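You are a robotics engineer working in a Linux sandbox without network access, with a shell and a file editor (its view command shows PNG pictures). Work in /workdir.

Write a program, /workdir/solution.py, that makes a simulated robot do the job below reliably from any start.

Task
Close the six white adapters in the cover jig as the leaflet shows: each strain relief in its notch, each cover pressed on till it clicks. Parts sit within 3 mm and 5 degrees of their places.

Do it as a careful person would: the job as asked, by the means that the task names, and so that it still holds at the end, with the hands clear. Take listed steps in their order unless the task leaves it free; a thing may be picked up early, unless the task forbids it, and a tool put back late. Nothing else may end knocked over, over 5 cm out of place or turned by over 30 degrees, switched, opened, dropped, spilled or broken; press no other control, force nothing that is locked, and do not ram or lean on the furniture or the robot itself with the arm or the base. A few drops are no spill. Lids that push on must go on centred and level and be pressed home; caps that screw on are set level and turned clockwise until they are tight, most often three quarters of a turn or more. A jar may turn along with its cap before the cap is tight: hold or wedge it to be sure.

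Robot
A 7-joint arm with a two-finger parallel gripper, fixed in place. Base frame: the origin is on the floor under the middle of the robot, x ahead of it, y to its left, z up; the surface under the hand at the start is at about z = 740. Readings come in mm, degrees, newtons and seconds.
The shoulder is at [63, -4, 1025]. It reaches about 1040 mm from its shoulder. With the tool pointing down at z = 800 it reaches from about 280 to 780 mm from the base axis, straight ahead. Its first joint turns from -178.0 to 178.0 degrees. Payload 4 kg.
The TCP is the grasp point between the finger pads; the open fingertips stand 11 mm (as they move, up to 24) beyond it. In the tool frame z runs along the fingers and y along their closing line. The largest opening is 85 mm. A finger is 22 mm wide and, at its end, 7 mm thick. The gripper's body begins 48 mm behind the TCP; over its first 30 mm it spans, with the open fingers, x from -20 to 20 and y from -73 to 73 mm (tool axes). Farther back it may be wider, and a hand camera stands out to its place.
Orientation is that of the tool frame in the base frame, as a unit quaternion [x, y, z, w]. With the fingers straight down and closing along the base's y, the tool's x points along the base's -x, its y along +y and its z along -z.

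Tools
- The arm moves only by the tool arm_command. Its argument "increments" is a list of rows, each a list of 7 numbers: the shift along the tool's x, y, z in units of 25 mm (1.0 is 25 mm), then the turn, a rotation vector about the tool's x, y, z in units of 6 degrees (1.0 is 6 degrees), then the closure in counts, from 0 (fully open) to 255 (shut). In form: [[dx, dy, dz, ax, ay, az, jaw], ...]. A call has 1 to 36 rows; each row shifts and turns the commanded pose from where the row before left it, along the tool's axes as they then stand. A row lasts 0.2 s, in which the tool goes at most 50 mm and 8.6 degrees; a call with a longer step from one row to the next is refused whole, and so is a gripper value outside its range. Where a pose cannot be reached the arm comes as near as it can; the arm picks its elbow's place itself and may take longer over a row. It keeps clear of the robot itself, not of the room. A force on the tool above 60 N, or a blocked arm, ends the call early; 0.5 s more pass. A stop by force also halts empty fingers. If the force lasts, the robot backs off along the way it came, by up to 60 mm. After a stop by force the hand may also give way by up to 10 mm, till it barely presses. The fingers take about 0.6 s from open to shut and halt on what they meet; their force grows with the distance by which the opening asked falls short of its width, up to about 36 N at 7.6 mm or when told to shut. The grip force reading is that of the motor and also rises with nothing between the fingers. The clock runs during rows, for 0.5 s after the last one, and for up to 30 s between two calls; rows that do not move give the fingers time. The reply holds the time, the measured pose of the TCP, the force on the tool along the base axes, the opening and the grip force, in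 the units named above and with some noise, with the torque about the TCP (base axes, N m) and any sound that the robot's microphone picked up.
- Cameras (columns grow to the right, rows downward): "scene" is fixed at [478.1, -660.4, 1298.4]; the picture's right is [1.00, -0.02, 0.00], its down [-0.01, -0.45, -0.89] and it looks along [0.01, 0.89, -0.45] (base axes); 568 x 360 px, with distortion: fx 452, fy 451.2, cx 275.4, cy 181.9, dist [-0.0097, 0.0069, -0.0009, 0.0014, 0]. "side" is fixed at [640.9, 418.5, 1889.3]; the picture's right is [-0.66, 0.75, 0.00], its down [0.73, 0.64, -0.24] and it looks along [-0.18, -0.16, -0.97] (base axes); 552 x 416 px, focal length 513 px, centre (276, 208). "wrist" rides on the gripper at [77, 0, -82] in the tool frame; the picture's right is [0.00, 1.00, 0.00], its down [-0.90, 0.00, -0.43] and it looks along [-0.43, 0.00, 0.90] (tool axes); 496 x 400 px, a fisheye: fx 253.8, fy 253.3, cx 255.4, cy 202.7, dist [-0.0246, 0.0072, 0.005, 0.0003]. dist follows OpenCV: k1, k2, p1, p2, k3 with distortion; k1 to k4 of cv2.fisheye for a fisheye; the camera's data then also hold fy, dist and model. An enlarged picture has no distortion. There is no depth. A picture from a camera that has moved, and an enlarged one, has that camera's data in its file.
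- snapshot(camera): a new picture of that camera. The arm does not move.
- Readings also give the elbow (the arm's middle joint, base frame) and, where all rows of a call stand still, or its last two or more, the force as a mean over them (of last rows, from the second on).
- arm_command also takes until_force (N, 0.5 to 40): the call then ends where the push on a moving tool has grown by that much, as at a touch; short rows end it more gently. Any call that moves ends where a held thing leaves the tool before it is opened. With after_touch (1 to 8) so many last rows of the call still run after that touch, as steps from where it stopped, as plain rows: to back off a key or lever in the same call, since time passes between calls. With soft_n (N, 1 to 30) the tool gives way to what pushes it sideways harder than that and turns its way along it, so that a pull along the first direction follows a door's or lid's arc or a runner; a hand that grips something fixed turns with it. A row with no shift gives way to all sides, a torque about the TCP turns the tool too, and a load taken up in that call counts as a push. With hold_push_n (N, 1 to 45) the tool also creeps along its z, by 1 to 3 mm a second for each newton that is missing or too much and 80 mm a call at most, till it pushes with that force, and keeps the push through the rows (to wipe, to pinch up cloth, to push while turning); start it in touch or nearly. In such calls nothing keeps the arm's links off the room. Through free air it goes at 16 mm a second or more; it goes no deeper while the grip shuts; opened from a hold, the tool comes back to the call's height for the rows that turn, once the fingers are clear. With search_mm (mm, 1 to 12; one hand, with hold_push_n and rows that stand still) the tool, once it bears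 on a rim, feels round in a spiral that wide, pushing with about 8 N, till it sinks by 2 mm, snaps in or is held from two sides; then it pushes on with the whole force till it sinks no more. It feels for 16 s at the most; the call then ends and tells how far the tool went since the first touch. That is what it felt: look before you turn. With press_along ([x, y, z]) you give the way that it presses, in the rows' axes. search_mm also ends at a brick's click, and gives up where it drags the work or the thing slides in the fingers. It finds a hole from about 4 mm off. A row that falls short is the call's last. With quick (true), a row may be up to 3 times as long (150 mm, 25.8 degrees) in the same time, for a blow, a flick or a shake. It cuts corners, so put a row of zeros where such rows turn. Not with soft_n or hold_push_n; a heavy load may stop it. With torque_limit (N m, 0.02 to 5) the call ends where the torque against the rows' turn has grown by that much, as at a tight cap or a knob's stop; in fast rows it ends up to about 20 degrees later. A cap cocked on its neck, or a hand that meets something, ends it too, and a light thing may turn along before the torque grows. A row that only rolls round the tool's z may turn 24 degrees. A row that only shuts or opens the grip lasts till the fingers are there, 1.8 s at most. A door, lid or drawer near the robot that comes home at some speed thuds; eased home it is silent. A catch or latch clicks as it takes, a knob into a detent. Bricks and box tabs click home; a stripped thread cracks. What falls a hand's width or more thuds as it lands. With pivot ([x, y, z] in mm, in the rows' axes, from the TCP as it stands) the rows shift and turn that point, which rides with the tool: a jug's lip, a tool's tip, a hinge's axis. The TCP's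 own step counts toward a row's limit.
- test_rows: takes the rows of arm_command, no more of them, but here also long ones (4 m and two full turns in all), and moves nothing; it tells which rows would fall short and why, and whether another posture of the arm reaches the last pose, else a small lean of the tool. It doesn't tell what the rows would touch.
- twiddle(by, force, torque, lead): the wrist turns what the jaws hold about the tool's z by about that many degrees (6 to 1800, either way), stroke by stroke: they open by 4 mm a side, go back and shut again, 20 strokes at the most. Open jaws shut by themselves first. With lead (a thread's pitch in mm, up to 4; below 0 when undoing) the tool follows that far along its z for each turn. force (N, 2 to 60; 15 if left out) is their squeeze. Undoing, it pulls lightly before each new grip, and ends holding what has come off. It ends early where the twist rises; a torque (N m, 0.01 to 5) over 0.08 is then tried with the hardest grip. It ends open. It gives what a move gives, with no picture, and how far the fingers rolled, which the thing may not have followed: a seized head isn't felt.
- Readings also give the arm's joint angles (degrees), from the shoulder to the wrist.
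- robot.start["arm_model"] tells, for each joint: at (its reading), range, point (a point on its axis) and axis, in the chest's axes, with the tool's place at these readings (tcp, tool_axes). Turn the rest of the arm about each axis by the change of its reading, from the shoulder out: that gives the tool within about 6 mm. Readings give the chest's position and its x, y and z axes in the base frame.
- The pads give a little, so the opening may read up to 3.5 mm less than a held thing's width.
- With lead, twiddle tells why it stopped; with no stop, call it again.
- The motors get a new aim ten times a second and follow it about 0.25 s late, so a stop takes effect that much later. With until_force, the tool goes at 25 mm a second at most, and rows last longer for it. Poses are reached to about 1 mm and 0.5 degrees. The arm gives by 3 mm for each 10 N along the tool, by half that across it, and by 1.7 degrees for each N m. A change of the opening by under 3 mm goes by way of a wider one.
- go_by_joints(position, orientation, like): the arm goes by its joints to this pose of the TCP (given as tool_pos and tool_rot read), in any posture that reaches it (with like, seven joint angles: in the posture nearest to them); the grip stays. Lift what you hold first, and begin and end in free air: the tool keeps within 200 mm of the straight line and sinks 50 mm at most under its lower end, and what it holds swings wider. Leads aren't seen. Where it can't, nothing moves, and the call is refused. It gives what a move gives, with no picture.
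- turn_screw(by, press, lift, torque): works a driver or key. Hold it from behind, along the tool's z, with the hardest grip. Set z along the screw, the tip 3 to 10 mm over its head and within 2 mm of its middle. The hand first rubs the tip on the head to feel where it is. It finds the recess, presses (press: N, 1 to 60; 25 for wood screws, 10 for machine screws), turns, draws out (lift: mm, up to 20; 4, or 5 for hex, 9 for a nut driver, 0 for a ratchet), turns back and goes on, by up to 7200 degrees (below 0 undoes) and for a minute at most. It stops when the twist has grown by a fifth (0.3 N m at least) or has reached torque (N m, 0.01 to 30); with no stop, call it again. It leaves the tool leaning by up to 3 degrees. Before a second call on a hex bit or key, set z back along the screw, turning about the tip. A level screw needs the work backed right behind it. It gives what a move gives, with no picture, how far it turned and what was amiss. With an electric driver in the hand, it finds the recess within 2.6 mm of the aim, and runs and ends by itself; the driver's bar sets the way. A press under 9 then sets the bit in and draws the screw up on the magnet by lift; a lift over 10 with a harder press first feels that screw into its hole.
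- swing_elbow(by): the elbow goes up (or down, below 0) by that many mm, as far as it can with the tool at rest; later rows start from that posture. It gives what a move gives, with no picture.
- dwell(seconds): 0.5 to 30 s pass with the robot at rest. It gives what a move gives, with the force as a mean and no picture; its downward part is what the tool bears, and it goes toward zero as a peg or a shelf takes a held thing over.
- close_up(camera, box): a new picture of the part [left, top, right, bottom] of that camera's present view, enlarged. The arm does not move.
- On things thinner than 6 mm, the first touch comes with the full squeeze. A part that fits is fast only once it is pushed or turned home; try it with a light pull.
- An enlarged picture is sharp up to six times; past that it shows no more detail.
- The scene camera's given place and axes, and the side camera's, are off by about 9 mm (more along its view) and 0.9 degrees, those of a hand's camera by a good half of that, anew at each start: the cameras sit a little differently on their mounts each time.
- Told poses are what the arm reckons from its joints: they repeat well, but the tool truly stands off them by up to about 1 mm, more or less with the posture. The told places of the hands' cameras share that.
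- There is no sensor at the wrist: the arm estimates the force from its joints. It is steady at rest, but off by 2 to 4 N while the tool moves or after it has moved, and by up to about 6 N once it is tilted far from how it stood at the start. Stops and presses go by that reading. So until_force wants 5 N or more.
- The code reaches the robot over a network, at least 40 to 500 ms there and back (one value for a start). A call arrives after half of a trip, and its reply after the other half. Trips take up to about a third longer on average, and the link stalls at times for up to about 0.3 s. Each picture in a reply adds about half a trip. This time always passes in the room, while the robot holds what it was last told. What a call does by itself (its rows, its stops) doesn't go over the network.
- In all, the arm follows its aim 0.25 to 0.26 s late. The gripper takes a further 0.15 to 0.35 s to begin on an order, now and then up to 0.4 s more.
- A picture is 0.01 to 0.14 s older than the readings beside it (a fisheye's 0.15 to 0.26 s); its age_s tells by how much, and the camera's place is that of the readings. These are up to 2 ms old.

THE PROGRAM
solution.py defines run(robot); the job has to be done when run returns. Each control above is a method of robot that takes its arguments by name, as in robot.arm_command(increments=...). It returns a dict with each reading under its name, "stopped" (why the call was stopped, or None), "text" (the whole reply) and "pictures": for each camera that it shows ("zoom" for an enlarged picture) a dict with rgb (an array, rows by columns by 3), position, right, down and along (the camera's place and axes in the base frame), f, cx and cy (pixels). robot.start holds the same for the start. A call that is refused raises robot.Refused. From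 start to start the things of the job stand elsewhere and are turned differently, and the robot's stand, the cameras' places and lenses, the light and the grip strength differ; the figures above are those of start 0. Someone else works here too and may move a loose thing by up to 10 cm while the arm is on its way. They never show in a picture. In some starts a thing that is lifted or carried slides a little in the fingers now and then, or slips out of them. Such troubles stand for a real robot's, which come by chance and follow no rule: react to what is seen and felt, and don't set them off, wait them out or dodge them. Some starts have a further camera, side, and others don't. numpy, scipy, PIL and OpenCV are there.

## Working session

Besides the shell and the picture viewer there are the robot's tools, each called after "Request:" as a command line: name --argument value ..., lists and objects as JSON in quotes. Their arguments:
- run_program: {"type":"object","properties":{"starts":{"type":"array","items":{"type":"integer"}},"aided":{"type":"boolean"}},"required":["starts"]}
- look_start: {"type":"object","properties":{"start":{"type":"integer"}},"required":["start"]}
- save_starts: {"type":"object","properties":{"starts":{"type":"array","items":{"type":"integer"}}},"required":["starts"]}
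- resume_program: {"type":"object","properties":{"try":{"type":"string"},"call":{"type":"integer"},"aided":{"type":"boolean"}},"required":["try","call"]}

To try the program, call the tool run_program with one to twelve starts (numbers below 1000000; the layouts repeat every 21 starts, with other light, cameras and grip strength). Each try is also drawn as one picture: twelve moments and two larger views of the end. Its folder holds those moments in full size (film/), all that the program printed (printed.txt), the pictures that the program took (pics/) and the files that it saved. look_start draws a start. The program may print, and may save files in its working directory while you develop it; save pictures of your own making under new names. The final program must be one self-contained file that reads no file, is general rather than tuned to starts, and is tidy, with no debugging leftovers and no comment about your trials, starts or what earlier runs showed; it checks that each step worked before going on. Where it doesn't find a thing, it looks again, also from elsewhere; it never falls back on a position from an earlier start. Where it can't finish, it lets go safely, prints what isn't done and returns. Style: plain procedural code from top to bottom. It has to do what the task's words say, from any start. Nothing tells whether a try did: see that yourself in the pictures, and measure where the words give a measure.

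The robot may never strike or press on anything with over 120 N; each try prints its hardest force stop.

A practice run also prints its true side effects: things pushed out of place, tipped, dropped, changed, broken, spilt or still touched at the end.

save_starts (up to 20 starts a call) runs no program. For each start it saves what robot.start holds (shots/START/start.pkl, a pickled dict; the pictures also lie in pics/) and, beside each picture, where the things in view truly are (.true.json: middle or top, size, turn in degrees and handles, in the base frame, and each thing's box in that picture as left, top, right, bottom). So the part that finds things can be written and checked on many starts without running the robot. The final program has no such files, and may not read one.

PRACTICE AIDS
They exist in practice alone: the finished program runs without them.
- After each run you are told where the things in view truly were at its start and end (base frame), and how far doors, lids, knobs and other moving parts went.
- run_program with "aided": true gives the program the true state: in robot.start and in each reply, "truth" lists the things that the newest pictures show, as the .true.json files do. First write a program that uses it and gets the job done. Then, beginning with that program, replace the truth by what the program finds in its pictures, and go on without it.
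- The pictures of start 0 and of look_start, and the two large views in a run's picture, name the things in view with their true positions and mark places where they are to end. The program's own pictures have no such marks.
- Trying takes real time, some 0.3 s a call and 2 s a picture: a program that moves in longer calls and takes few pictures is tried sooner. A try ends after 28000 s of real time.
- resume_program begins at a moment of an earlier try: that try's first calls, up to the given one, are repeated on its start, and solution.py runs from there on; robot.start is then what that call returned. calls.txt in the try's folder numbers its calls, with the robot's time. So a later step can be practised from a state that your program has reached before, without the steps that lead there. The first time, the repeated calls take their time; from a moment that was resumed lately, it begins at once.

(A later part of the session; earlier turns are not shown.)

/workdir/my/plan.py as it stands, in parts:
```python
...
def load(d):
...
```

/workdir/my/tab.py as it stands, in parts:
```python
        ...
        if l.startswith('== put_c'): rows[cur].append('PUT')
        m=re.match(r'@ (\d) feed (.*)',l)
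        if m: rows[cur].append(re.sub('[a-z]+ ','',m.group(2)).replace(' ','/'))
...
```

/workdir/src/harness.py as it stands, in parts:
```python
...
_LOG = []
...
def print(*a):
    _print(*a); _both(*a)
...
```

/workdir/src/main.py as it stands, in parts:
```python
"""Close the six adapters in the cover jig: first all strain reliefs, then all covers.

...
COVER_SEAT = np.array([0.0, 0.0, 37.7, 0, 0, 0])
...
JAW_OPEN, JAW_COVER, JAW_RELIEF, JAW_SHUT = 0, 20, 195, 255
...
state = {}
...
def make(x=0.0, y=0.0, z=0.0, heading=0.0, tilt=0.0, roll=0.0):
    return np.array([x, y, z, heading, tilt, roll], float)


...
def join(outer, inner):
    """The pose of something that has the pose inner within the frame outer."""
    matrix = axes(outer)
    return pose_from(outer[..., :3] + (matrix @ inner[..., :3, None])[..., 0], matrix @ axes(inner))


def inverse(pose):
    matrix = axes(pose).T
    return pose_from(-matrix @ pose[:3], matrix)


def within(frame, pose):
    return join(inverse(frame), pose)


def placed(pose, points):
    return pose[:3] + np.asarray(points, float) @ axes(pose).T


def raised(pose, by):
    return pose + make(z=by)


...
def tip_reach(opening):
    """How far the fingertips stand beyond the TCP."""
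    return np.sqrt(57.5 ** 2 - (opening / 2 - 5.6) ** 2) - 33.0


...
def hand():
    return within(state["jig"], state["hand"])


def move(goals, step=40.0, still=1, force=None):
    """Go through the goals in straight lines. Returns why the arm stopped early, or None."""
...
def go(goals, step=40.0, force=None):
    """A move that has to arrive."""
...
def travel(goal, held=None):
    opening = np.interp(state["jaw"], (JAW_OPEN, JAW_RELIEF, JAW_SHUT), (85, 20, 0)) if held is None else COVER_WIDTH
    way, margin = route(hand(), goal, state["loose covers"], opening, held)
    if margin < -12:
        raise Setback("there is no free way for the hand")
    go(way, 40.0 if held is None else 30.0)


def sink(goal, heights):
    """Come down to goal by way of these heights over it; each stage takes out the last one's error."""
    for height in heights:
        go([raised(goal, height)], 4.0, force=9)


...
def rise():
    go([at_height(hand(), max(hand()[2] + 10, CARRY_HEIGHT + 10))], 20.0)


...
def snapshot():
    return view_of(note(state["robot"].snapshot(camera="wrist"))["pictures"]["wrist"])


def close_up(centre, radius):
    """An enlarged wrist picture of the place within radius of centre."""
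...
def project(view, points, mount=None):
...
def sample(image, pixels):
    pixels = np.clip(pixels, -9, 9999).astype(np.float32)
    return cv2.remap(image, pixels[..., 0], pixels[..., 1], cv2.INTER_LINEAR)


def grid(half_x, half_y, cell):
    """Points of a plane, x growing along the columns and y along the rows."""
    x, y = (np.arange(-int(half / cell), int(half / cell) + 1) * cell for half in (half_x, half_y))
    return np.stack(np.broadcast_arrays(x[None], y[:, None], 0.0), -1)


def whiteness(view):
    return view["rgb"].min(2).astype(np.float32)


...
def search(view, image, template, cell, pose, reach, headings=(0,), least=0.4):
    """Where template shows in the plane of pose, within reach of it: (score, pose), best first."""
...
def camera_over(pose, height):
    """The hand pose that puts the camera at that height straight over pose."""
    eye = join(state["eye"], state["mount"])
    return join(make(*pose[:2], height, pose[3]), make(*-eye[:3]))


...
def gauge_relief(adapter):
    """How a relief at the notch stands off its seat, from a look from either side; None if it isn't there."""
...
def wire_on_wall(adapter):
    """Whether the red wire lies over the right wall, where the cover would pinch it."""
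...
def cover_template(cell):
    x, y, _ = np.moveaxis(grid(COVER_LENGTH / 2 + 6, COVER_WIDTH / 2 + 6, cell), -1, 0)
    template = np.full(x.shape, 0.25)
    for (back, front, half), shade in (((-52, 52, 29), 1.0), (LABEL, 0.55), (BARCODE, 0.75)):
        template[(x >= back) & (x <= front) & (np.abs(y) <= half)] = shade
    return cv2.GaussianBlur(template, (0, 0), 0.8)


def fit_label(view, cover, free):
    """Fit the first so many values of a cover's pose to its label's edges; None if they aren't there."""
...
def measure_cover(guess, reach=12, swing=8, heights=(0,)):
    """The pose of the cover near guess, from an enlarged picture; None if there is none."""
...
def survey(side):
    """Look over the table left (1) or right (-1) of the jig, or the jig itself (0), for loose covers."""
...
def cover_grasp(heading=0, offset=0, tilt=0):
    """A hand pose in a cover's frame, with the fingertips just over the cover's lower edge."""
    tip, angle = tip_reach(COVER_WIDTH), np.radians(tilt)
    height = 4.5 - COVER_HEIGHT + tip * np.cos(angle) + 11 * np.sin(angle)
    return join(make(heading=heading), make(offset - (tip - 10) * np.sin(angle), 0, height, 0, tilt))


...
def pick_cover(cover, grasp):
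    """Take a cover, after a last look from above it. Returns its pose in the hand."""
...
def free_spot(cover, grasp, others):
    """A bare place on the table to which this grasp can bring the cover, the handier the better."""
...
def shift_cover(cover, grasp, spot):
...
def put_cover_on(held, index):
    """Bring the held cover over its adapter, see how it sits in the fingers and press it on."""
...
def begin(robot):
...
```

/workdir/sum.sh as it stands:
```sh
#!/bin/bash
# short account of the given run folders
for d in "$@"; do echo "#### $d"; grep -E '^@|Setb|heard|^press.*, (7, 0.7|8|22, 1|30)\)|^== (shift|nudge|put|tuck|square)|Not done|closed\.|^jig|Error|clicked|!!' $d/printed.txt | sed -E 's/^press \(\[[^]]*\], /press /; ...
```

```bash
cd /workdir; grep -B11 -A16 "heard.*pop" runs/030_start2/moves.txt | head -64 | cut -c1-170; for s in 1 10 16; do grep -B4 "did not get where" runs/030_start$s/moves.txt | cut -c1-190; done
```

```text
      held [-1.06 -1.39 -9.85 -0.14 0.24 0.27]
   265 t=460.1 move1 f=9 at [-1.97 129.75 71.96 0.1 -0.24 -0.27] err [0.42 0.03 0.27 0.18 0 0] F [0.8, -0.9, 0.1] w 58.0 j [63, 59, -1, 52, 1, 69, -18] 
   266 t=461.7 move1 f=9 at [-2.81 130.18 64.36 0.1 -0.24 -0.27] err [-0.42 0.46 -0.33 0.18 0 0] F [-0.4, -0.3, 0.0] w 58.0 j [63, 60, -1, 52, 1, 68, -18] 
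measure_cover ([-3.91 128.75 54.52 -0.04 0 0], 8, 0, (0, -5)) -> [-3.91 128.95 54.9 -0.08 -0.02 0.07]
      held [-1.06 -1.19 -9.46 -0.19 0.21 0.34]
   268 t=464.0 move1 f=9 at [-2.54 129.19 56.86 -0.26 -0.24 -0.27] err [-0.14 -0.34 0.56 -0.22 -0.02 0.07] F [-0.3, -1.4, -0.1] w 58.0 j [63, 60, -1, 53, 1, 67, -19] 
measure_cover ([-3.64 127.97 47.4 -0.44 -0.02 0.07], 8, 0, (0, -5)) -> [-3.54 127.83 46.98 -0.55 -0.01 0.08]
      held [-0.96 -1.32 -9.89 -0.29 0.22 0.35]
   !! 270 ['heard: snap']
   270 t=467.4 move1 f=8 at [-2.32 129.4 47.26 0.25 -0.41 -0.08] err [0.17 -0.27 7.34 0.18 -0.18 0.27] F [-2.0, -2.0, 0.9] w 58.0 j [62, 61, -1, 53, 1, 67, -18] STOP stop
press ([-2.5 129.68 47.72 0.07 -0.23 -0.35], 8) -> -0.464
   !! 271 ['heard: pop']
   271 t=469.0 move0 f=None at [-2.32 129.4 47.46 0.25 0.08 -0.41] err  F [-0.9, -1.3, 0.2] w 79.2 j [63, 60, -1, 54, 1, 66, -18] 
   272 t=470.5 move1 f=None at [-2.11 129.19 83.86 0.25 -0.07 -0.47] err [0.21 -0.21 -0.14 -0 -0.15 -0.06] F [-0.1, 0.5, 0.1] w 79.2 j [63, 58, -1, 51, 1, 71, -18] 
== confirm_cover (1) t=470.5 call 272
   273 t=472.0 move3 f=None at [-50.07 126.6 100.96 -0.37 -0.3 -0.12] err [-0.02 0.15 0.26 -0.14 -0.3 -0.12] F [-0.5, -0.8, 1.0] w 79.2 j [63, 50, -1, 65, 1, 65, -20] 
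measure_cover ([-3.49 128.29 37.85 -0.22 -0 0]) -> [-2.53 128.67 38.41 -0.07 -0.56 -0.03]
   275 t=474.6 move3 f=None at [-3.67 128.21 87.16 -0.51 -0.11 0.04] err [-0.18 -0.09 0.08 -0.29 -0.11 0.04] F [0.9, -0.8, 0.2] w 0.0 j [62, 58, -1, 52, 1, 70, -18] 
   !! 276 ['heard: snap']
   276 t=481.8 move1 f=30 at [-3.1 128.49 59.36 -0 0.09 0.21] err [0.39 0.19 18.28 0.22 0.09 0.21] F [-5.2, -10.3, 27.1] w 0.0 j [62, 59, -1, 54, 1, 67, -18] 
   277 t=484.0 move1 f=None at [-2.89 128.56 59.86 -0 0.04 0.11] err [0.21 0.07 -17.78 0 -0.04 -0.11] F [-0.3, 0.0, 2.4] w 0.0 j [62, 60, -1, 53, 1, 67, -18] 
press ([-3.49 128.29 62.07 -0.22 -0 0], 30) -> -2.72
   !! 278 ['heard: pop']
   278 t=485.5 move1 f=None at [-3.39 128.21 83.86 -0 0.04 0.11] err [-0.5 -0.35 -0.14 0 0 0] F [0.5, -0.6, -0.8] w 0.0 j [62, 58, -2, 52, 1, 70, -18] 
press_cover (1) -> None
Setback: the cover of adapter 2 does not click
   279 t=486.9 move1 f=None at [-3.6 128.28 93.96 -0 -0.11 0.04] err [-0.21 0.07 0.1 0 -0.15 -0.06] F [0.7, -0.7, 1.4] w 0.0 j [62, 57, -2, 52, 1, 71, -18] 
== survey (0) t=486.9 call 279
   280 t=489.2 move3 f=None at [-130.46 0.01 213.86 0.23 8.48 0.05] err [-0.46 0.01 -1.14 0.23 0.48 0.05] F [-0.2, -0.9, 0.9] w 85.3 j [52, 24, -2, 92, 3, 55, -10] 
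measure_cover ([95.35 -256.52 39 -162 -0 0]) -> None
   283 t=492.9 move3 f=None at [-50.35 -0.32 214.66 -0.11 23.59 -0.07] err [-0.35 -0.32 -0.34 -0.11 -0.41 -0.07] F [-0.5, -1.2, -0.2] w 85.3 j [54, 26, 0, 94, 6, 37, -13]
measure_cover ([160.75 -228.13 51 -168 -0 0]) -> None
survey (0) -> ()
== survey (1) t=492.9 call 285
   286 t=499.9 move3 f=None at [-128.81 330.22 215.16 14.72 8.12 0.08] err [1.19 0.22 0.16 -0.28 0.12 0.08] F [1.1, -0.5, 1.5] w 85.3 j [84, 43, -4, 58, 7, 71, -29] 
   288 t=502.7 move3 f=None at [-50.04 329.54 215.26 15.22 23.95 0.06] err [-0.04 -0.46 0.26 0.22 -0.05 0.06] F [-0.8, -0.8, -0.2] w 85.3 j [84, 42, -1, 65, 13, 51, -30] 
measure_cover ([113.6 426.63 11 -66 -0 0]) -> [115.78 426.67 9.85 -68.32 -0 0]
survey (1) -> ([115.78 426.67 9.85 -68.32 -0 0])
plan_nudge  -> [167.65 421.63 19.89 15 48 0 158.36 417.94 19.89 15 48 0 146.3 410.14]
== square_relief ([-4.7 -43.76 -0.25 -0.07 0 0], [1.23 -0.14 0.81 0.65 2.19 6.72]) t=759.1 call 428
== pick_relief ([-55.02 -60.14 17.15 -0.07 -0 0]) t=759.1 call 428
   429 t=762.3 move3 f=None at [-68.23 -60.35 72.2 -0.51 -0.11 0.04] err [0.2 -0.22 -0.64 -0.44 -0.11 0.04] F [1.6, 0.9, -0.3] w 19.5 j [42, 36, 2, 102, -2, 42, 6] 
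   430 t=764.2 move1 f=9 at [-68.37 -61.34 60.6 0.06 -0.11 0.04] err [0.05 -1.21 11.76 0.13 -0.11 0.04] F [1.4, 0.5, 2.5] w 19.5 j [41, 37, 2, 102, -2, 40, 7] STOP stopped in row 6: 
Setback: the hand did not get where it should (stopped in row 6: the force on the tool changed by as much as was asked; the commanded pose now lies on the row's line, as far along as the too
--
== square_relief ([-4.7 -43.76 -0.25 -0.07 0 0], [1.23 -0.23 1.05 0.64 1.97 6.55]) t=867.0 call 491
== pick_relief ([-55.02 -60.23 17.15 -0.07 -0 0]) t=867.0 call 491
   492 t=870.1 move3 f=None at [-67.73 -59.85 72.3 -0.15 -0.26 -0.02] err [0.69 0.36 -0.54 -0.08 -0.26 -0.02] F [1.0, 0.2, -0.3] w 20.4 j [42, 36, 2, 102, -2, 42, 6] 
   493 t=872.0 move1 f=9 at [-68.93 -60.2 60.4 -0.05 -0.26 -0.02] err [-0.51 0.01 11.56 0.03 -0.26 -0.02] F [0.8, 0.4, 1.1] w 20.4 j [41, 37, 2, 102, -2, 40, 6] STOP stopped in row 6: 
Setback: the hand did not get where it should (stopped in row 6: the force on the tool changed by as much as was asked; the commanded pose now lies on the row's line, as far along as the too
pick_cover ([141.8 374.54 11.43 24.76 -0 0], [-4.47 0 7.9 0 28 0]) -> [-0.33 -0 -9.4 -0.13 -27.93 -0]
   213 t=406.6 move3 f=None at [-3.57 358.33 73.68 20.08 27.9 0.05] err [0.29 -0.27 -0.32 -0.07 -0.03 0.12] F [1.4, 0.2, 0.4] w 58.1 j [76, 50, 2, 81, 8, 23, -16] 
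   !! 214 ['stopped in row 5: the held thing left the tool; the commanded pose is now the measured one']
   214 t=409.3 move1 f=None at [-3.22 358.12 36.88 20.14 28.33 0.04] err [0.65 -0.48 2.42 -0.01 0.39 0.11] F [-0.4, -0.9, 1.3] w 0.0 j [77, 53, 3, 82, 8, 18, -17] STOP stopped in row 5: 
Setback: the hand did not get where it should (stopped in row 5: the held thing left the tool; the commanded pose is now the measured one)
   !! 215 ['stopped in row 3: the held thing left the tool; the commanded pose is now the measured one']
   215 t=410.5 move1 f=None at [-3 357.62 49.28 20.07 28.53 -0.07] err [0.21 -0.49 -34.72 -0.07 0.2 -0.11] F [0.9, -0.9, 0.4] w 0.0 j [77, 52, 3, 82, 8, 18, -17] STOP stopped in row 3: 
Setback: the hand did not get where it should (stopped in row 3: the held thing left the tool; the commanded pose is now the measured one)
== square_relief ([-4.94 -216.23 0.03 -0.56 0 0], [1.23 0.2 0.79 3.86 -0.12 0.22]) t=659.2 call 429
== pick_relief ([-55.39 -231.84 17.43 -0.56 -0 0]) t=659.2 call 429
   430 t=661.6 move3 f=None at [-68.81 -230.83 73.19 -0.53 -0.15 -0.06] err [-0.02 0.88 0.07 0.03 -0.15 -0.06] F [0.0, -0.4, 0.2] w 19.6 j [14, 50, 0, 71, 0, 59, 31] 
   431 t=663.6 move1 f=9 at [-68.39 -231.4 59.29 -0.53 -0.15 -0.06] err [0.4 0.31 10.17 0.03 -0.15 -0.06] F [0.3, 0.4, 0.9] w 19.6 j [14, 51, 0, 72, 0, 57, 31] STOP stopped in row 7: 
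Setback: the hand did not get where it should (stopped in row 7: the force on the tool changed by as much as was asked; the commanded pose now lies on the row's line, as far along as the too
```

```bash
cd /workdir; grep -B14 -A10 "a cover slipped" runs/030_start19/moves.txt | cut -c1-170; cat > my/pick.py <<'E'
import sys,pickle,numpy as np,cv2
# usage: run:call,call ...  or run:wireN
tiles=[]
for a in sys.argv[2:]:
    d,w=a.split(':'); L=pickle.load(open('runs/'+d+'/log.pkl','rb'))
    for k in w.split(','):
        vs=[v for v in L if v.get('tag') and v['tag'][0]==int(k[1:]) and v['tag'][1].startswith({'w':'wire','g':'gauge','c':'cover'}[k[0]])][-1:] if k[0].isalpha() else [v for v in L if v['call']==int(k)]
        for v in vs:
            S=int(sys.argv[1]); im=cv2.resize(v['rgb'],(S,S),interpolation=cv2.INTER_AREA); cv2.putText(im,f"{d[4:]} {k}",(4,14),0,0.5,(255,0,255),1); tiles.append(im)
n=max(1,1300//S)
while len(tiles)%n and len(tiles)>n: tiles.append(tiles[0]*0)
cv2.imwrite('my/a.png',np.vstack([np.hstack(tiles[i:i+n]) for i in range(0,len(tiles),n)])[...,::-1])
E
```

```text
   382 t=603.8 move3 f=None at [-80.62 -26.79 96.27 -0.37 -0.11 0.04] err [0.76 0.05 -1.01 -0.2 -0.11 0.04] F [0.4, -1.0, -2.0] w 84.8 j [44, 43, -2, 82, 1, 55, 0] 
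fit_adapter  -> ([-4.55 -44.9 0.02 -0.19 0 0], [], 0.0159)
measure_adapter (3) -> [-4.55 -44.9 0.02 -0.19 0 0]
== pick_cover ([-0.51 -359.19 9.74 119.59 -0 0], [0 0 5.02 0 -0 0]) t=603.8 call 383
   384 t=608.2 move3 f=None at [-0.08 -358.41 75.07 119.79 -0.24 0.08] err [0.43 0.78 1.07 0.2 -0.24 0.08] F [0.2, -2.0, -1.0] w 78.8 j [12, 72, -26, 24, 25, 85, 142] 
measure_cover ([-0.51 -359.19 9.74 119.59 -0 0]) -> [-1.1 -360.36 11.08 119.43 -0 0]
   386 t=609.8 move1 f=None at [-0.22 -360.68 45.27 119.11 0.05 -0.34] err [0.87 -0.32 -0.84 -0.32 0.05 -0.34] F [-0.4, 0.2, -2.0] w 78.8 j [12, 74, -26, 27, 25, 82, 141]
   387 t=611.8 move1 f=9 at [-0.93 -360.39 29.47 119.79 0.07 0.36] err [0.17 -0.03 1.36 0.36 0.07 0.36] F [1.8, -1.6, -1.5] w 78.8 j [12, 75, -26, 27, 25, 81, 142] 
   388 t=613.6 move1 f=9 at [-1.64 -360.39 16.17 119.23 0.05 -0.34] err [-0.54 -0.03 0.06 -0.21 0.05 -0.34] F [1.0, -0.3, -2.8] w 78.8 j [11, 75, -26, 29, 25, 78, 141] 
   389 t=615.5 move0 f=None at [-1.5 -360.25 16.47 119.34 0.18 -0.44] err  F [0.0, -0.2, -0.2] w 58.0 j [11, 75, -26, 29, 25, 78, 141] 
pick_cover ([-0.51 -359.19 9.74 119.59 -0 0], [0 0 5.02 0 -0 0]) -> [-0.24 -0 -5.09 0.21 -0.05 0]
== put_cover_on ([-0.24 -0 -5.09 0.21 -0.05 0], 3) t=615.5 call 389
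   390 t=620.3 move3 f=None at [-4.37 -44.73 72.37 -0.12 -0.18 -0.42] err [-0.06 0.17 -2.44 0.28 -0.22 -0.42] F [3.4, 0.5, -2.7] w 58.0 j [42, 54, -2, 62, 2, 64, 1] 
measure_cover ([-4.63 -44.77 67.28 0.09 -0.22 -0.42], 8, 0, (0, -5)) -> None
Setback: a cover slipped in the fingers
   !! 392 ['heard: snap']
   392 t=623.3 move1 f=7 at [-4.44 -44.8 49.77 -0.12 0.53 -0.22] err [-0.07 -0.07 57.77 0 0.7 0.2] F [1.1, 0.1, 0.5] w 58.0 j [42, 55, -2, 64, 2, 60, 1] STOP stopped in r
   393 t=624.7 move0 f=None at [-4.23 -44.87 49.97 -0.22 -0.26 -0.02] err  F [1.3, -0.5, -2.1] w 78.8 j [42, 56, -2, 63, 2, 61, 1] 
   394 t=626.1 move1 f=None at [-4.09 -45.15 83.47 -0.22 -0.26 -0.02] err [0.14 -0.28 -0.53 0 0 0] F [1.6, 0.0, -1.1] w 78.8 j [42, 54, -2, 62, 2, 65, 1] 
== survey (0) t=626.1 call 394
   395 t=628.1 move3 f=None at [-130.47 1.48 214.67 -0.12 8.09 -0.25] err [-0.47 1.48 -0.33 -0.12 0.09 -0.25] F [1.0, -0.7, -1.0] w 84.8 j [46, 24, -4, 92, 3, 56, -5] 
measure_cover ([-1.44 -45.51 25 0 -0 0]) -> [-3.37 -44.71 36.41 -0.43 0.12 0.54]
measure_cover ([95.14 262.74 25 -60 -0 0]) -> [105.92 278.67 9.77 -61.98 -0 0]
   399 t=631.6 move3 f=None at [-50.57 -0.13 215.17 -0.16 23.92 -0.16] err [-0.57 -0.13 0.17 -0.16 -0.08 -0.16] F [2.0, 0.1, -2.5] w 84.8 j [46, 25, -3, 95, 4, 36, -6] 
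survey (0) -> ([-3.37 -44.71 36.41 -0.43 0.12 0.54], [105.92 278.67 9.77 -61.98 -0 0])
```

```bash
cd /workdir; python3 my/pick.py 420 030_start19:391 030_start2:w1,c1; python3 - <<'E'
import sys,pickle,numpy as np
sys.path.insert(0,'src'); import main as m
from main import *
np.set_printoptions(precision=2,suppress=True)
L=pickle.load(open('runs/030_start19/log.pkl','rb')); v=[v for v in L if v['call']==391][0]
m.state.update(jig=v['jig'],mount=v['mount'],hand=v['hand'],eye=within(v['hand'],v['told'])); m.close_up=lambda *a:v
g=make(-4.63,-44.77,67.28,0.09,-0.22,-0.42)
for h in (0,-5,-10,-15):
    eye=join(hand(),state['eye'])[:3]
    plane=g+make(*(eye-g[:3])*h/(eye[2]-g[2]))
    hits=search(v,whiteness(v),cover_template(1.0),1.0,plane,16,[0])
    print(h,hits,[fit_label(v,x[1],6) for x in hits])
E
```

```text
0 [(0.6196447014808655, array([  6.49, -46.73,  67.25,   0.09,  -0.22,  -0.42]))] [None]
-5 [(0.7181117534637451, array([ -0.67, -45.3 ,  62.25,   0.09,  -0.22,  -0.42]))] [array([ -3.92, -45.35,  60.15,  -0.55,  -1.28,  -0.09])]
-10 [(0.762704074382782, array([ -6.54, -45.13,  57.26,   0.09,  -0.22,  -0.42]))] [array([ -3.92, -45.35,  60.15,  -0.55,  -1.29,  -0.08])]
-15 [(0.6743519902229309, array([-13.46, -44.89,  52.26,   0.09,  -0.22,  -0.42]))] [None]
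```

View /workdir/my/a.png

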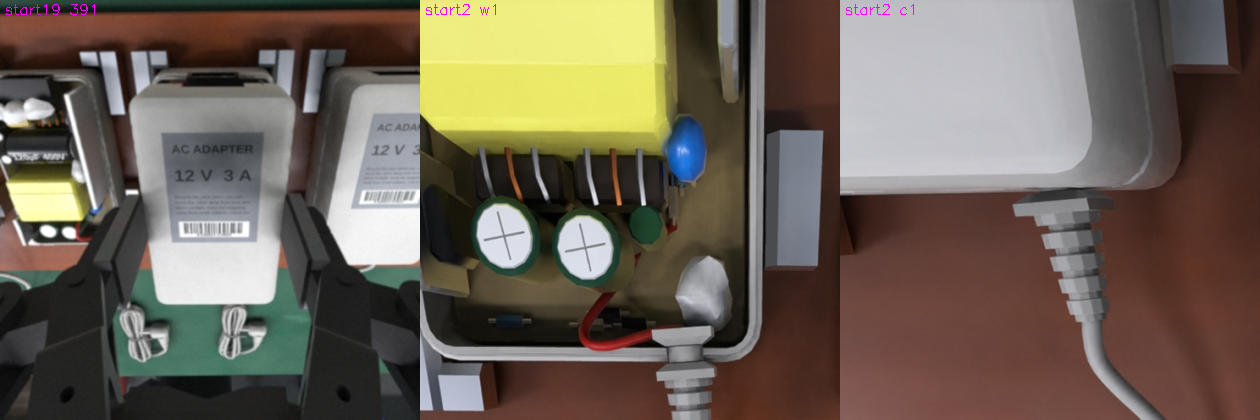

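```bash
cd /workdir; cat > my/wires3.py <<'E'
import sys,pickle,re,numpy as np,cv2
sys.path.insert(0,'src'); import main as m
from main import *
T=[]
for d in sys.argv[2:]:
    L=pickle.load(open(d+'/log.pkl','rb')); txt=open(d+'/printed.txt').read()
    feeds={int(i):re.sub('[a-z]+ ','',f).replace(' ','/') for i,f in re.findall(r'@ (\d) feed (.*)',txt)}
    for i in range(6):
        vs=[v for v in L if v.get('tag') and v['tag'][0]==i and v['tag'][1].startswith('wire')]
        if not vs: continue
        v=vs[-1]; m.state.update(jig=v['jig'],mount=v['mount']); a=v['adapters'][i]
        pts=placed(make(-37,-9,20),grid(17,21,0.2))
        im=sample(v['rgb'],project(v,placed(a,pts)))
        red,green=im[...,0].astype(float),im[...,1].astype(float)
        beyond=np.abs(pts[...,:2])-[45,22]; depth=7-np.linalg.norm(np.maximum(beyond,0),axis=-1)
        isred=(green+10<0.52*(red+10))&(depth>0.8)&(pts[...,1]>-16.3+6)&(pts[...,0]<-40)
        dd=np.sort(depth[isred]); dmin=dd[25] if len(dd)>25 else 9
        im=np.ascontiguousarray(im.transpose(1,0,2)[::-1,::-1]); im=cv2.resize(im,(158,128),interpolation=cv2.INTER_AREA)
        cv2.putText(im,f"{d.split('start')[1]}.{i} {feeds.get(i,'')}",(2,11),0,0.4,(255,0,255),1); cv2.putText(im,f"{dmin:.1f}",(2,124),0,0.45,(0,255,255),1)
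        T.append((dmin,im))
T.sort(key=lambda t:t[0]); print([round(t[0],1) for t in T if t[0]<6.9],len(T))
tiles=[t[1] for t in T][:int(sys.argv[1])]
while len(tiles)%8: tiles.append(tiles[0]*0)
cv2.imwrite('my/a.png',np.vstack([np.hstack(tiles[i:i+8]) for i in range(0,len(tiles),8)])[...,::-1])
E
python3 my/wires3.py 48 runs/030* runs/029*
```

```text
[np.float64(1.6), np.float64(1.8), np.float64(2.0), np.float64(2.0), np.float64(2.0), np.float64(2.0), np.float64(2.0), np.float64(2.2), np.float64(2.2), np.float64(2.2), np.float64(2.2), np.float64(2.2), np.float64(2.2), np.float64(2.4), np.float64(2.4), np.float64(2.4), np.float64(2.4), np.float64(2.4), np.float64(2.4), np.float64(2.4), np.float64(2.4), np.float64(2.4), np.float64(2.6), np.float64(2.6), np.float64(2.6), np.float64(2.6), np.float64(2.6), np.float64(2.6), np.float64(2.6), np.float64(2.6), np.float64(2.8), np.float64(2.8), np.float64(2.8), np.float64(3.0), np.float64(3.2)] 144
```

View /workdir/my/a.png

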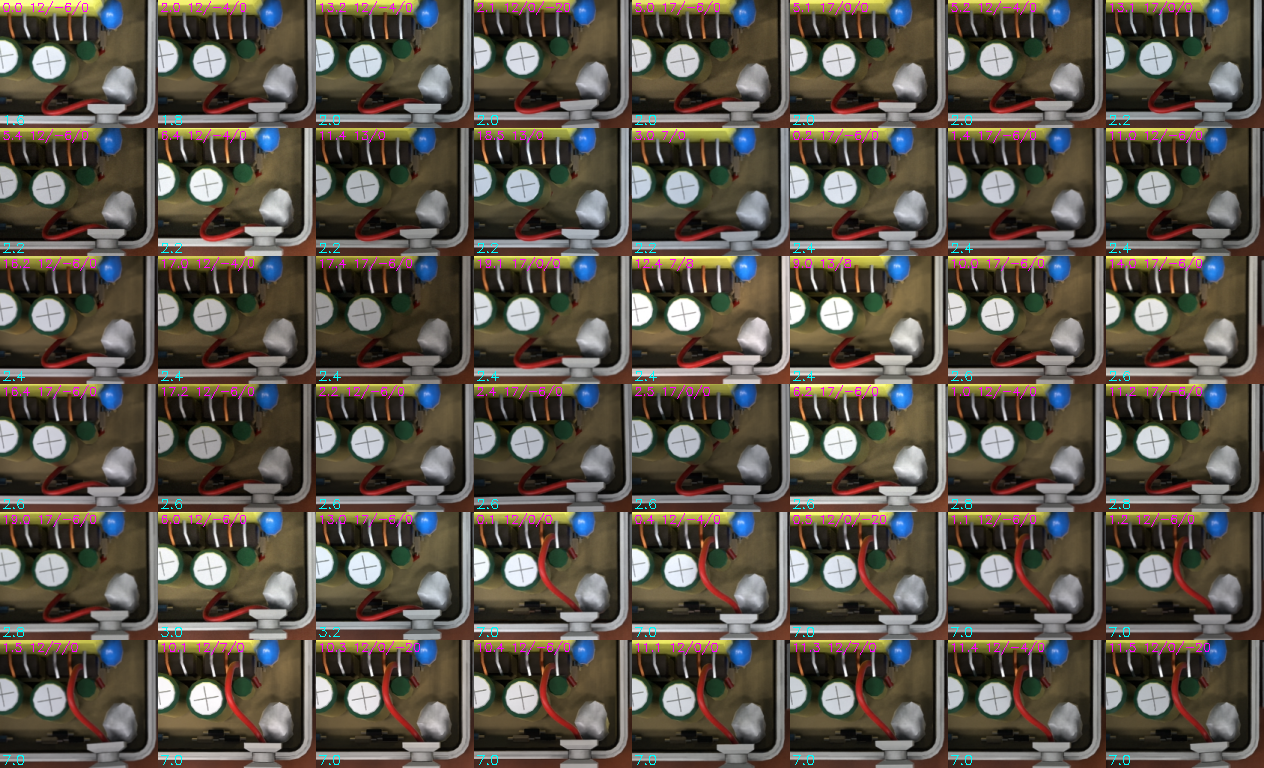

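```bash
cd /workdir; cat src/xlib.py; cat src/x6.py; grep -nE "^== (put|pick_cover|fit_relief|survey)|^measure_adapter" runs/030_start2/printed.txt | head -24 | cut -c1-140; grep -E "press \(.*, (8|22, 1|30)\)" runs/030*/printed.txt | sed 's/.*-> //' | sort -n | tr '\n' ' '
```

```text
# ---- experiment helpers
VERBOSE = False
def _rows(dz, n=1, still=0, **k):
    rows = [[0, 0, -dz / n / 25, 0, 0, 0, state['jaw']]] * n + [[0, 0, 0, 0, 0, 0, state['jaw']]] * still
    y = note(state['robot'].arm_command(increments=rows, **k))
    if y['stopped']: print('@ rows stopped', y['stopped'])
def _look(index, tag='', at=(-50, -14, 20), r=24):
    close_up(join(state['adapters'][index], make(*at)), r); _truth(index, tag)
def _init(robot):
    begin(robot); survey_jig()
def _aim(target, roll, distance=150, heading=0, tilt=0):
    return join(make(*target[:3], heading, tilt, roll), inverse(join(make(*state["eye"][:3]), make(z=-distance))))
def _side(index, tag='', roll=55, r=55):
    target = join(state['adapters'][index], RELIEF_SEAT + make(-30, 0, -3))
    travel(_aim(target, roll, 175)); close_up(target, r); _LOG[-1]['tag'] = (index, tag)
def _top(index, tag='', r=62):
    target = join(state['adapters'][index], RELIEF_SEAT + make(-35, 0, -3))
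    travel(camera_over(target, 170)); close_up(target, r); _truth(index, tag)

def _way(y0, z0, y1, z1, p):
    return np.array([[-20, y0, z0, 0, 0, 0], [-7.5, y1, z1, 0, 0, 0], [-7, 0, 8.2, 0, p, 0], [0, 0, 8.2, 0, p, 0], [0, 0, 3.5, 0, p / 2, 0]], float)
def _run(robot):
    global RELIEF_WAY
    _init(robot)
    for index in range(6):
        try:
            v = [(0, -8, 0, -7, 6), (0, -8, 0, -7, 3), (-6, -8, -4, -7, 6), (-6, -8, -4, -7, 3), (-4, -3, -2, -2, 6), (-4, -3, -2, -2, 0)][index]
            RELIEF_WAY = _way(*v)
            adapter = measure_adapter(index)
            relief, _ = find_relief(adapter)
            seat_relief(pick_relief(relief), adapter)
            _wire(index, str(v)); _measure(index, 'first')
            state['reliefs fitted'].add(index)
        except Setback as e:
            print('@ Setback', e); let_go()
    fit_all_covers()
    for index in range(6): _measure(index, 'cover' if index in state['closed'] else 'open')
16:== fit_relief (0) t=40.6 call 22
18:measure_adapter (0) -> [-3.04 214.39 0.05 -0.33 0 0]
27:== fit_relief (1) t=79.5 call 43
29:measure_adapter (1) -> [-3.51 128.4 0.07 -0.3 0 0]
38:== fit_relief (2) t=118.2 call 64
40:measure_adapter (2) -> [-3.81 42.79 0.05 -0.29 0 0]
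49:== fit_relief (3) t=156.3 call 85
51:measure_adapter (3) -> [-4.13 -43.52 0.48 -0.31 0 0]
60:== fit_relief (4) t=194.0 call 106
62:measure_adapter (4) -> [-4.61 -129.26 0.12 -0.29 0 0]
91:== fit_relief (5) t=326.7 call 183
93:measure_adapter (5) -> [-5.19 -215.3 0.18 -0.29 0 0]
102:== survey (1) t=363.7 call 204
108:measure_adapter (0) -> [-3.82 213.77 -0.27 0.21 0 0]
109:== pick_cover ([-108.17 347.25 11.1 44.14 -0 0], [0 0 5.02 0 -0 0]) t=376.0 call 213
112:== put_cover_on ([-0.44 0 -5.18 -0.27 0.24 0], 0) t=386.9 call 219
120:== survey (1) t=403.8 call 231
126:== pick_cover ([172.28 307.12 9.13 -18.62 -0 0], [-22.08 0 6.74 0 48 0]) t=409.3 call 237
130:== survey (1) t=433.7 call 248
135:measure_adapter (1) -> [-3.49 128.29 0.15 -0.22 0 0]
136:== pick_cover ([-39.56 338.76 10.28 -20.35 -0 0], [0 0 5.02 0 -0 0]) t=444.1 call 256
139:== put_cover_on ([-0.66 -0 -5.15 -0.16 0 0], 1) t=454.8 call 262
153:== survey (0) t=486.9 call 279
157:== survey (1) t=492.9 call 285
-2.72 -1.08 -1.04 -0.937 -0.842 -0.839 -0.792 -0.789 -0.781 -0.669 -0.638 -0.629 -0.624 -0.621 -0.608 -0.595 -0.554 -0.545 -0.54 -0.538 -0.534 -0.532 -0.511 -0.488 -0.464 -0.454 -0.451 -0.441 -0.439 -0.433 -0.426 -0.407 -0.404 -0.403 -0.383 -0.38 -0.375 -0.338 -0.328 -0.325 -0.319 -0.292 -0.29 -0.28 -0.279 -0.276 -0.274 -0.257 -0.247 -0.232 -0.219 -0.197 -0.176 -0.132 -0.117 -0.108 -0.0958 -0.0757 -0.0569 -0.0484 -0.0353 -0.0217 -0.00848 0.000384 0.0546 0.0849 0.142 0.226 0.231 0.246 0.25 
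```

```bash
cd /workdir; cat >> src/xlib.py <<'E'
def _resume(robot, run, call, closed=(), jaw=0):
    L = [v for v in _pk.load(open(f'/workdir/runs/{run}/log.pkl', 'rb')) if v['call'] <= call]
    if not robot.start.get('pictures', {}).get('wrist'): robot.start['pictures'] = robot.snapshot(camera='wrist')['pictures']
    begin(robot)
    g = re.search(r'^jig \[(.*?)\] leaflet \[(.*?)\] wall (\S+)', open(f'/workdir/runs/{run}/printed.txt').read(), re.M)
    state.update({'jig': L[-1]['jig'], 'mount': L[-1]['mount'], 'adapters': L[-1]['adapters'], 'leaflet': np.array(g[2].split(), float),
                  'leaflet width': 430, 'wall': float(g[3]), 'closed': set(closed), 'reliefs fitted': set(range(6)) - set(closed), 'jaw': jaw})
def _rear(index, tag=''):
    target = join(state['adapters'][index], make(-52, -6, 19))
    sight = join(make(*state["eye"][:3]), make(-130 * np.sin(np.radians(10)), 0, -130 * np.cos(np.radians(10))))
    go([make(-200, target[1], 170, 0, 0), join(make(*target[:3], 0, 45, 0), inverse(sight))]); close_up(target, 24); _LOG[-1]['tag'] = (index, tag)
    go([make(-200, target[1], 170, 0, 0)])
E
cat > src/x9.py <<'E'

def _run(robot):
    _resume(robot, '030_start2', 279, [0], 255)
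    a = state['adapters'][1]
    _rear(0, 'closed'); _rear(1, 'popped')
    state['jaw'] = JAW_COVER
    travel(camera_over(join(a, COVER_SEAT + make(35)), 185))
    cover = measure_cover(join(a, COVER_SEAT))
    survey(1)
    spot = free_spot(cover, cover_grasp(), state['loose covers'])
    shift_cover(cover, cover_grasp(), spot)
    wire_on_wall(a); _rear(1, 'open'); gauge_relief(a)
    start, end = (join(a, make(x, -2, 20.5 + tip_reach(0))) for x in (-66, -55))
    state['jaw'] = JAW_SHUT
    travel(raised(start, 28)); sink(start, (8, 0)); move([end], 2.0, force=9); rise()
    wire_on_wall(a); _rear(1, 'swept'); gauge_relief(a)
    state['jaw'] = JAW_COVER
    put_cover_on(pick_cover(spot, cover_grasp()), 1)
    _rear(1, 'again'); gauge_relief(a)
E
cat src/main.py src/harness.py src/xlib.py src/x9.py > solution.py
```

```text
(no output)
```

Request:
resume_program --try "030_start2" --call 279 --aided true

```text
start 2: the program ran to its end; ended at 612 s after 72 calls; force stops 0; side effects: none; picture: runs/031_start2/film.png
truly, at the start (base frame, mm): open white adapter middle [295.0, 641.0, 764.0], turned -45.0 degrees; open white adapter middle [356.0, 581.0, 764.0], turned -45.0 degrees; open white adapter middle [416.0, 520.0, 764.0], turned -45.0 degrees; open white adapter middle [477.0, 459.0, 764.0], turned -45.0 degrees; open white adapter middle [538.0, 398.0, 764.0], turned -45.0 degrees; open white adapter middle [599.0, 337.0, 764.0], turned -45.0 degrees; white strain relief middle [247.0, 578.0, 753.0], turned -57.0 degrees; white strain relief middle [312.0, 513.0, 753.0], turned -35.0 degrees; white strain relief middle [369.0, 456.0, 753.0], turned -53.0 degrees; white strain relief middle [434.0, 391.0, 753.0],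 turned -31.0 degrees; white strain relief middle [491.0, 334.0, 753.0], turned -55.0 degrees; white strain relief middle [555.0, 270.0, 753.0], turned -36.0 degrees; white adapter cover middle [127.0, 660.0, 749.0], turned -1.0 degrees; white adapter cover middle [229.0, 875.0, 749.0], turned -113.0 degrees; white adapter cover middle [353.0, 831.0, 749.0], turned -64.0 degrees; white adapter cover middle [767.0, 430.0, 749.0], turned 147.0 degrees
truly, at the end (base frame, mm): open white adapter middle [295.0, 640.0, 764.0], turned -45.0 degrees; open white adapter middle [356.0, 581.0, 764.0], turned -45.0 degrees; open white adapter middle [417.0, 519.0, 764.0], turned -45.0 degrees; open white adapter middle [477.0, 459.0, 764.0], turned -45.0 degrees; open white adapter middle [538.0, 398.0, 764.0], turned -44.0 degrees; open white adapter middle [599.0, 337.0, 764.0], turned -44.0 degrees; white strain relief middle [266.0, 588.0, 766.0], turned -45.0 degrees; white strain relief middle [327.0, 528.0, 766.0], turned -41.0 degrees; white strain relief middle [387.0, 467.0, 765.0], turned -45.0 degrees; white strain relief middle [448.0, 406.0, 765.0], turned -45.0 degrees; white strain relief middle [510.0, 345.0, 766.0], turned -44.0 degrees; white strain relief middle [570.0, 284.0, 765.0], turned -46.0 degrees; white adapter cover middle [295.0, 640.0, 776.0], turned -45.0 degrees; white adapter cover middle [229.0, 875.0, 749.0], turned -113.0 degrees; white adapter cover middle [356.0, 581.0, 776.0], turned -45.0 degrees; white adapter cover middle [767.0, 430.0, 749.0], turned 147.0 degrees
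```

```bash
cd /workdir; ./sum.sh runs/031_start2; cat > my/tagged.py <<'E'
import sys,pickle,numpy as np,cv2
S=int(sys.argv[1]); tiles=[]
for d in sys.argv[2:]:
  for v in pickle.load(open(d+'/log.pkl','rb')):
    if v.get('tag') and v['tag'][1][:5] not in('gauge','cover'):
        im=cv2.resize(v['rgb'],(S,S),interpolation=cv2.INTER_AREA); cv2.putText(im,str(v['tag']),(4,14),0,0.5,(255,0,255),1); tiles.append(im)
n=max(1,1300//S)
while len(tiles)%n and len(tiles)>n: tiles.append(tiles[0]*0)
cv2.imwrite('my/a.png',np.vstack([np.hstack(tiles[i:i+n]) for i in range(0,len(tiles),n)])[...,::-1])
E
python3 my/tagged.py 324 runs/031_start2
```

```text
#### runs/031_start2
== shift_cover ([-2.46 129.04 38.79 -0.63 -0.22 0.28], [0 0 5.02 0 -0 0], [-40 340 11 0 0 0]) t=509.0 call 14
@ 1 gauge [1.2 0.1 0.7 2.6 1.2 0.5] view 12 [-56.7 -15.1  17.2] yaw 2 tilt 4
@ 1 gauge [1.2 0.1 0.6 2.4 1.2 4.3] view 16 [-56.7 -15.1  17.2] yaw 2 tilt 4
== put 1) t=583.6 call 54
   !! 62 ['heard: snap']
press 8) -> -0.378
@ 1 cover [ 1.   0.3  0.7  3.9 -0.5 -4.5] view 23 [-57.4 -15.8  18.2] yaw 4 tilt 4
jig [449.99 492.01 747.64 45.29 -0 0] leaflet [126 0 -8 0 -20 0] wall 276.0 mount [-1.67 -3.65 -4.14 -0.24 -0.02 -0.52] real 124 cpu 3 pics 24
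```

View /workdir/my/a.png

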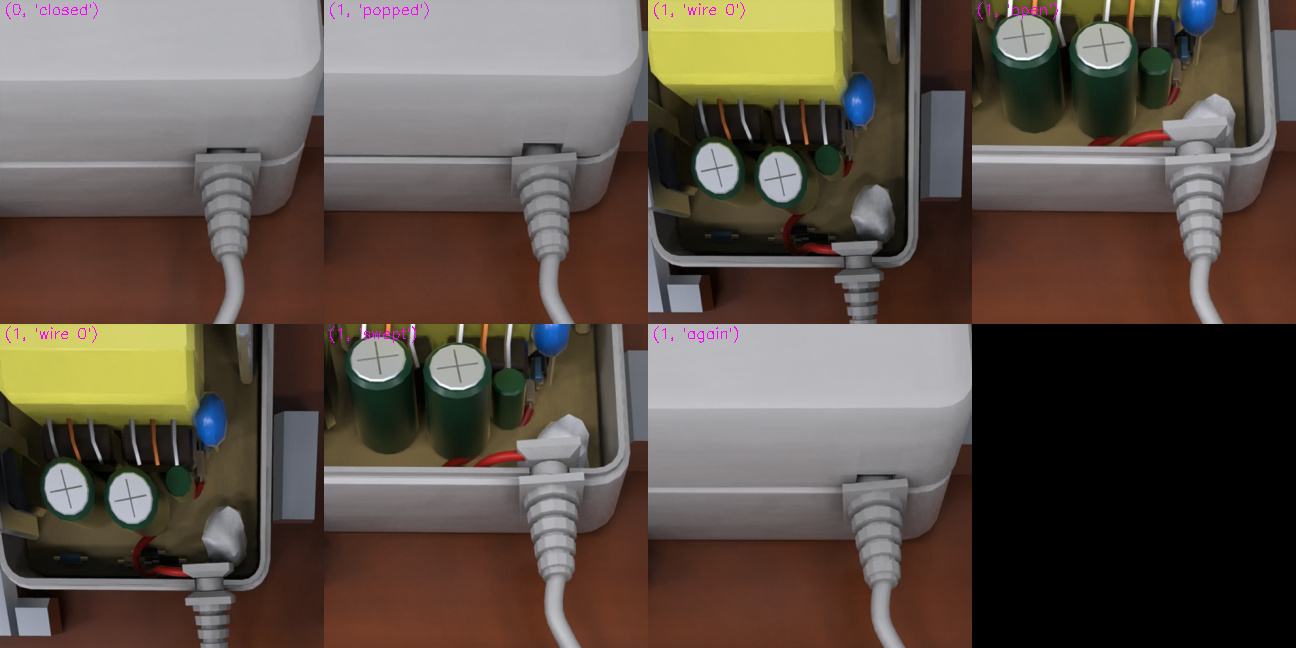

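```bash
cd /workdir; python3 - <<'E'
import re,glob,numpy as np
R=[]
for f in sorted(glob.glob('runs/029*/printed.txt')+glob.glob('runs/030*/printed.txt')):
    L=open(f).read().splitlines()
    for i,l in enumerate(L):
        if l.startswith('== confirm_cover'):
            g=re.match(r'measure_cover \(\[(.*?)\]\) -> \[(.*?)\]',L[i+1])
            if g:
                a,b=(np.array(x.split(),float) for x in g.groups()); R.append((f[5:16],b-a))
D=np.array([r[1] for r in R]); np.set_printoptions(precision=2,suppress=True)
print(len(D),D.mean(0),D.std(0)); 
for k in np.argsort(-D[:,2])[:6]: print(R[k])
print(np.sort(D[:,2])[:4])
E
```

```text
137 [ 0.18  0.01 -0.67  0.01 -0.17  0.05] [0.28 0.27 0.29 0.17 0.25 0.64]
('030_start2/', array([ 0.96,  0.38,  0.56,  0.15, -0.56, -0.03]))
('030_start2/', array([ 0.17, -0.01,  0.14,  0.02, -0.55,  0.96]))
('030_start2/', array([ 0.23, -0.24, -0.17,  0.16, -0.36,  0.66]))
('030_start0/', array([ 0.83,  0.04, -0.21,  0.22, -0.24,  0.42]))
('030_start5/', array([ 0.29,  0.49, -0.24, -0.06, -0.02,  1.12]))
('029_start13', array([ 0.17, -0.24, -0.24,  0.24, -0.34,  0.24]))
[-1.64 -1.57 -1.38 -1.36]
```

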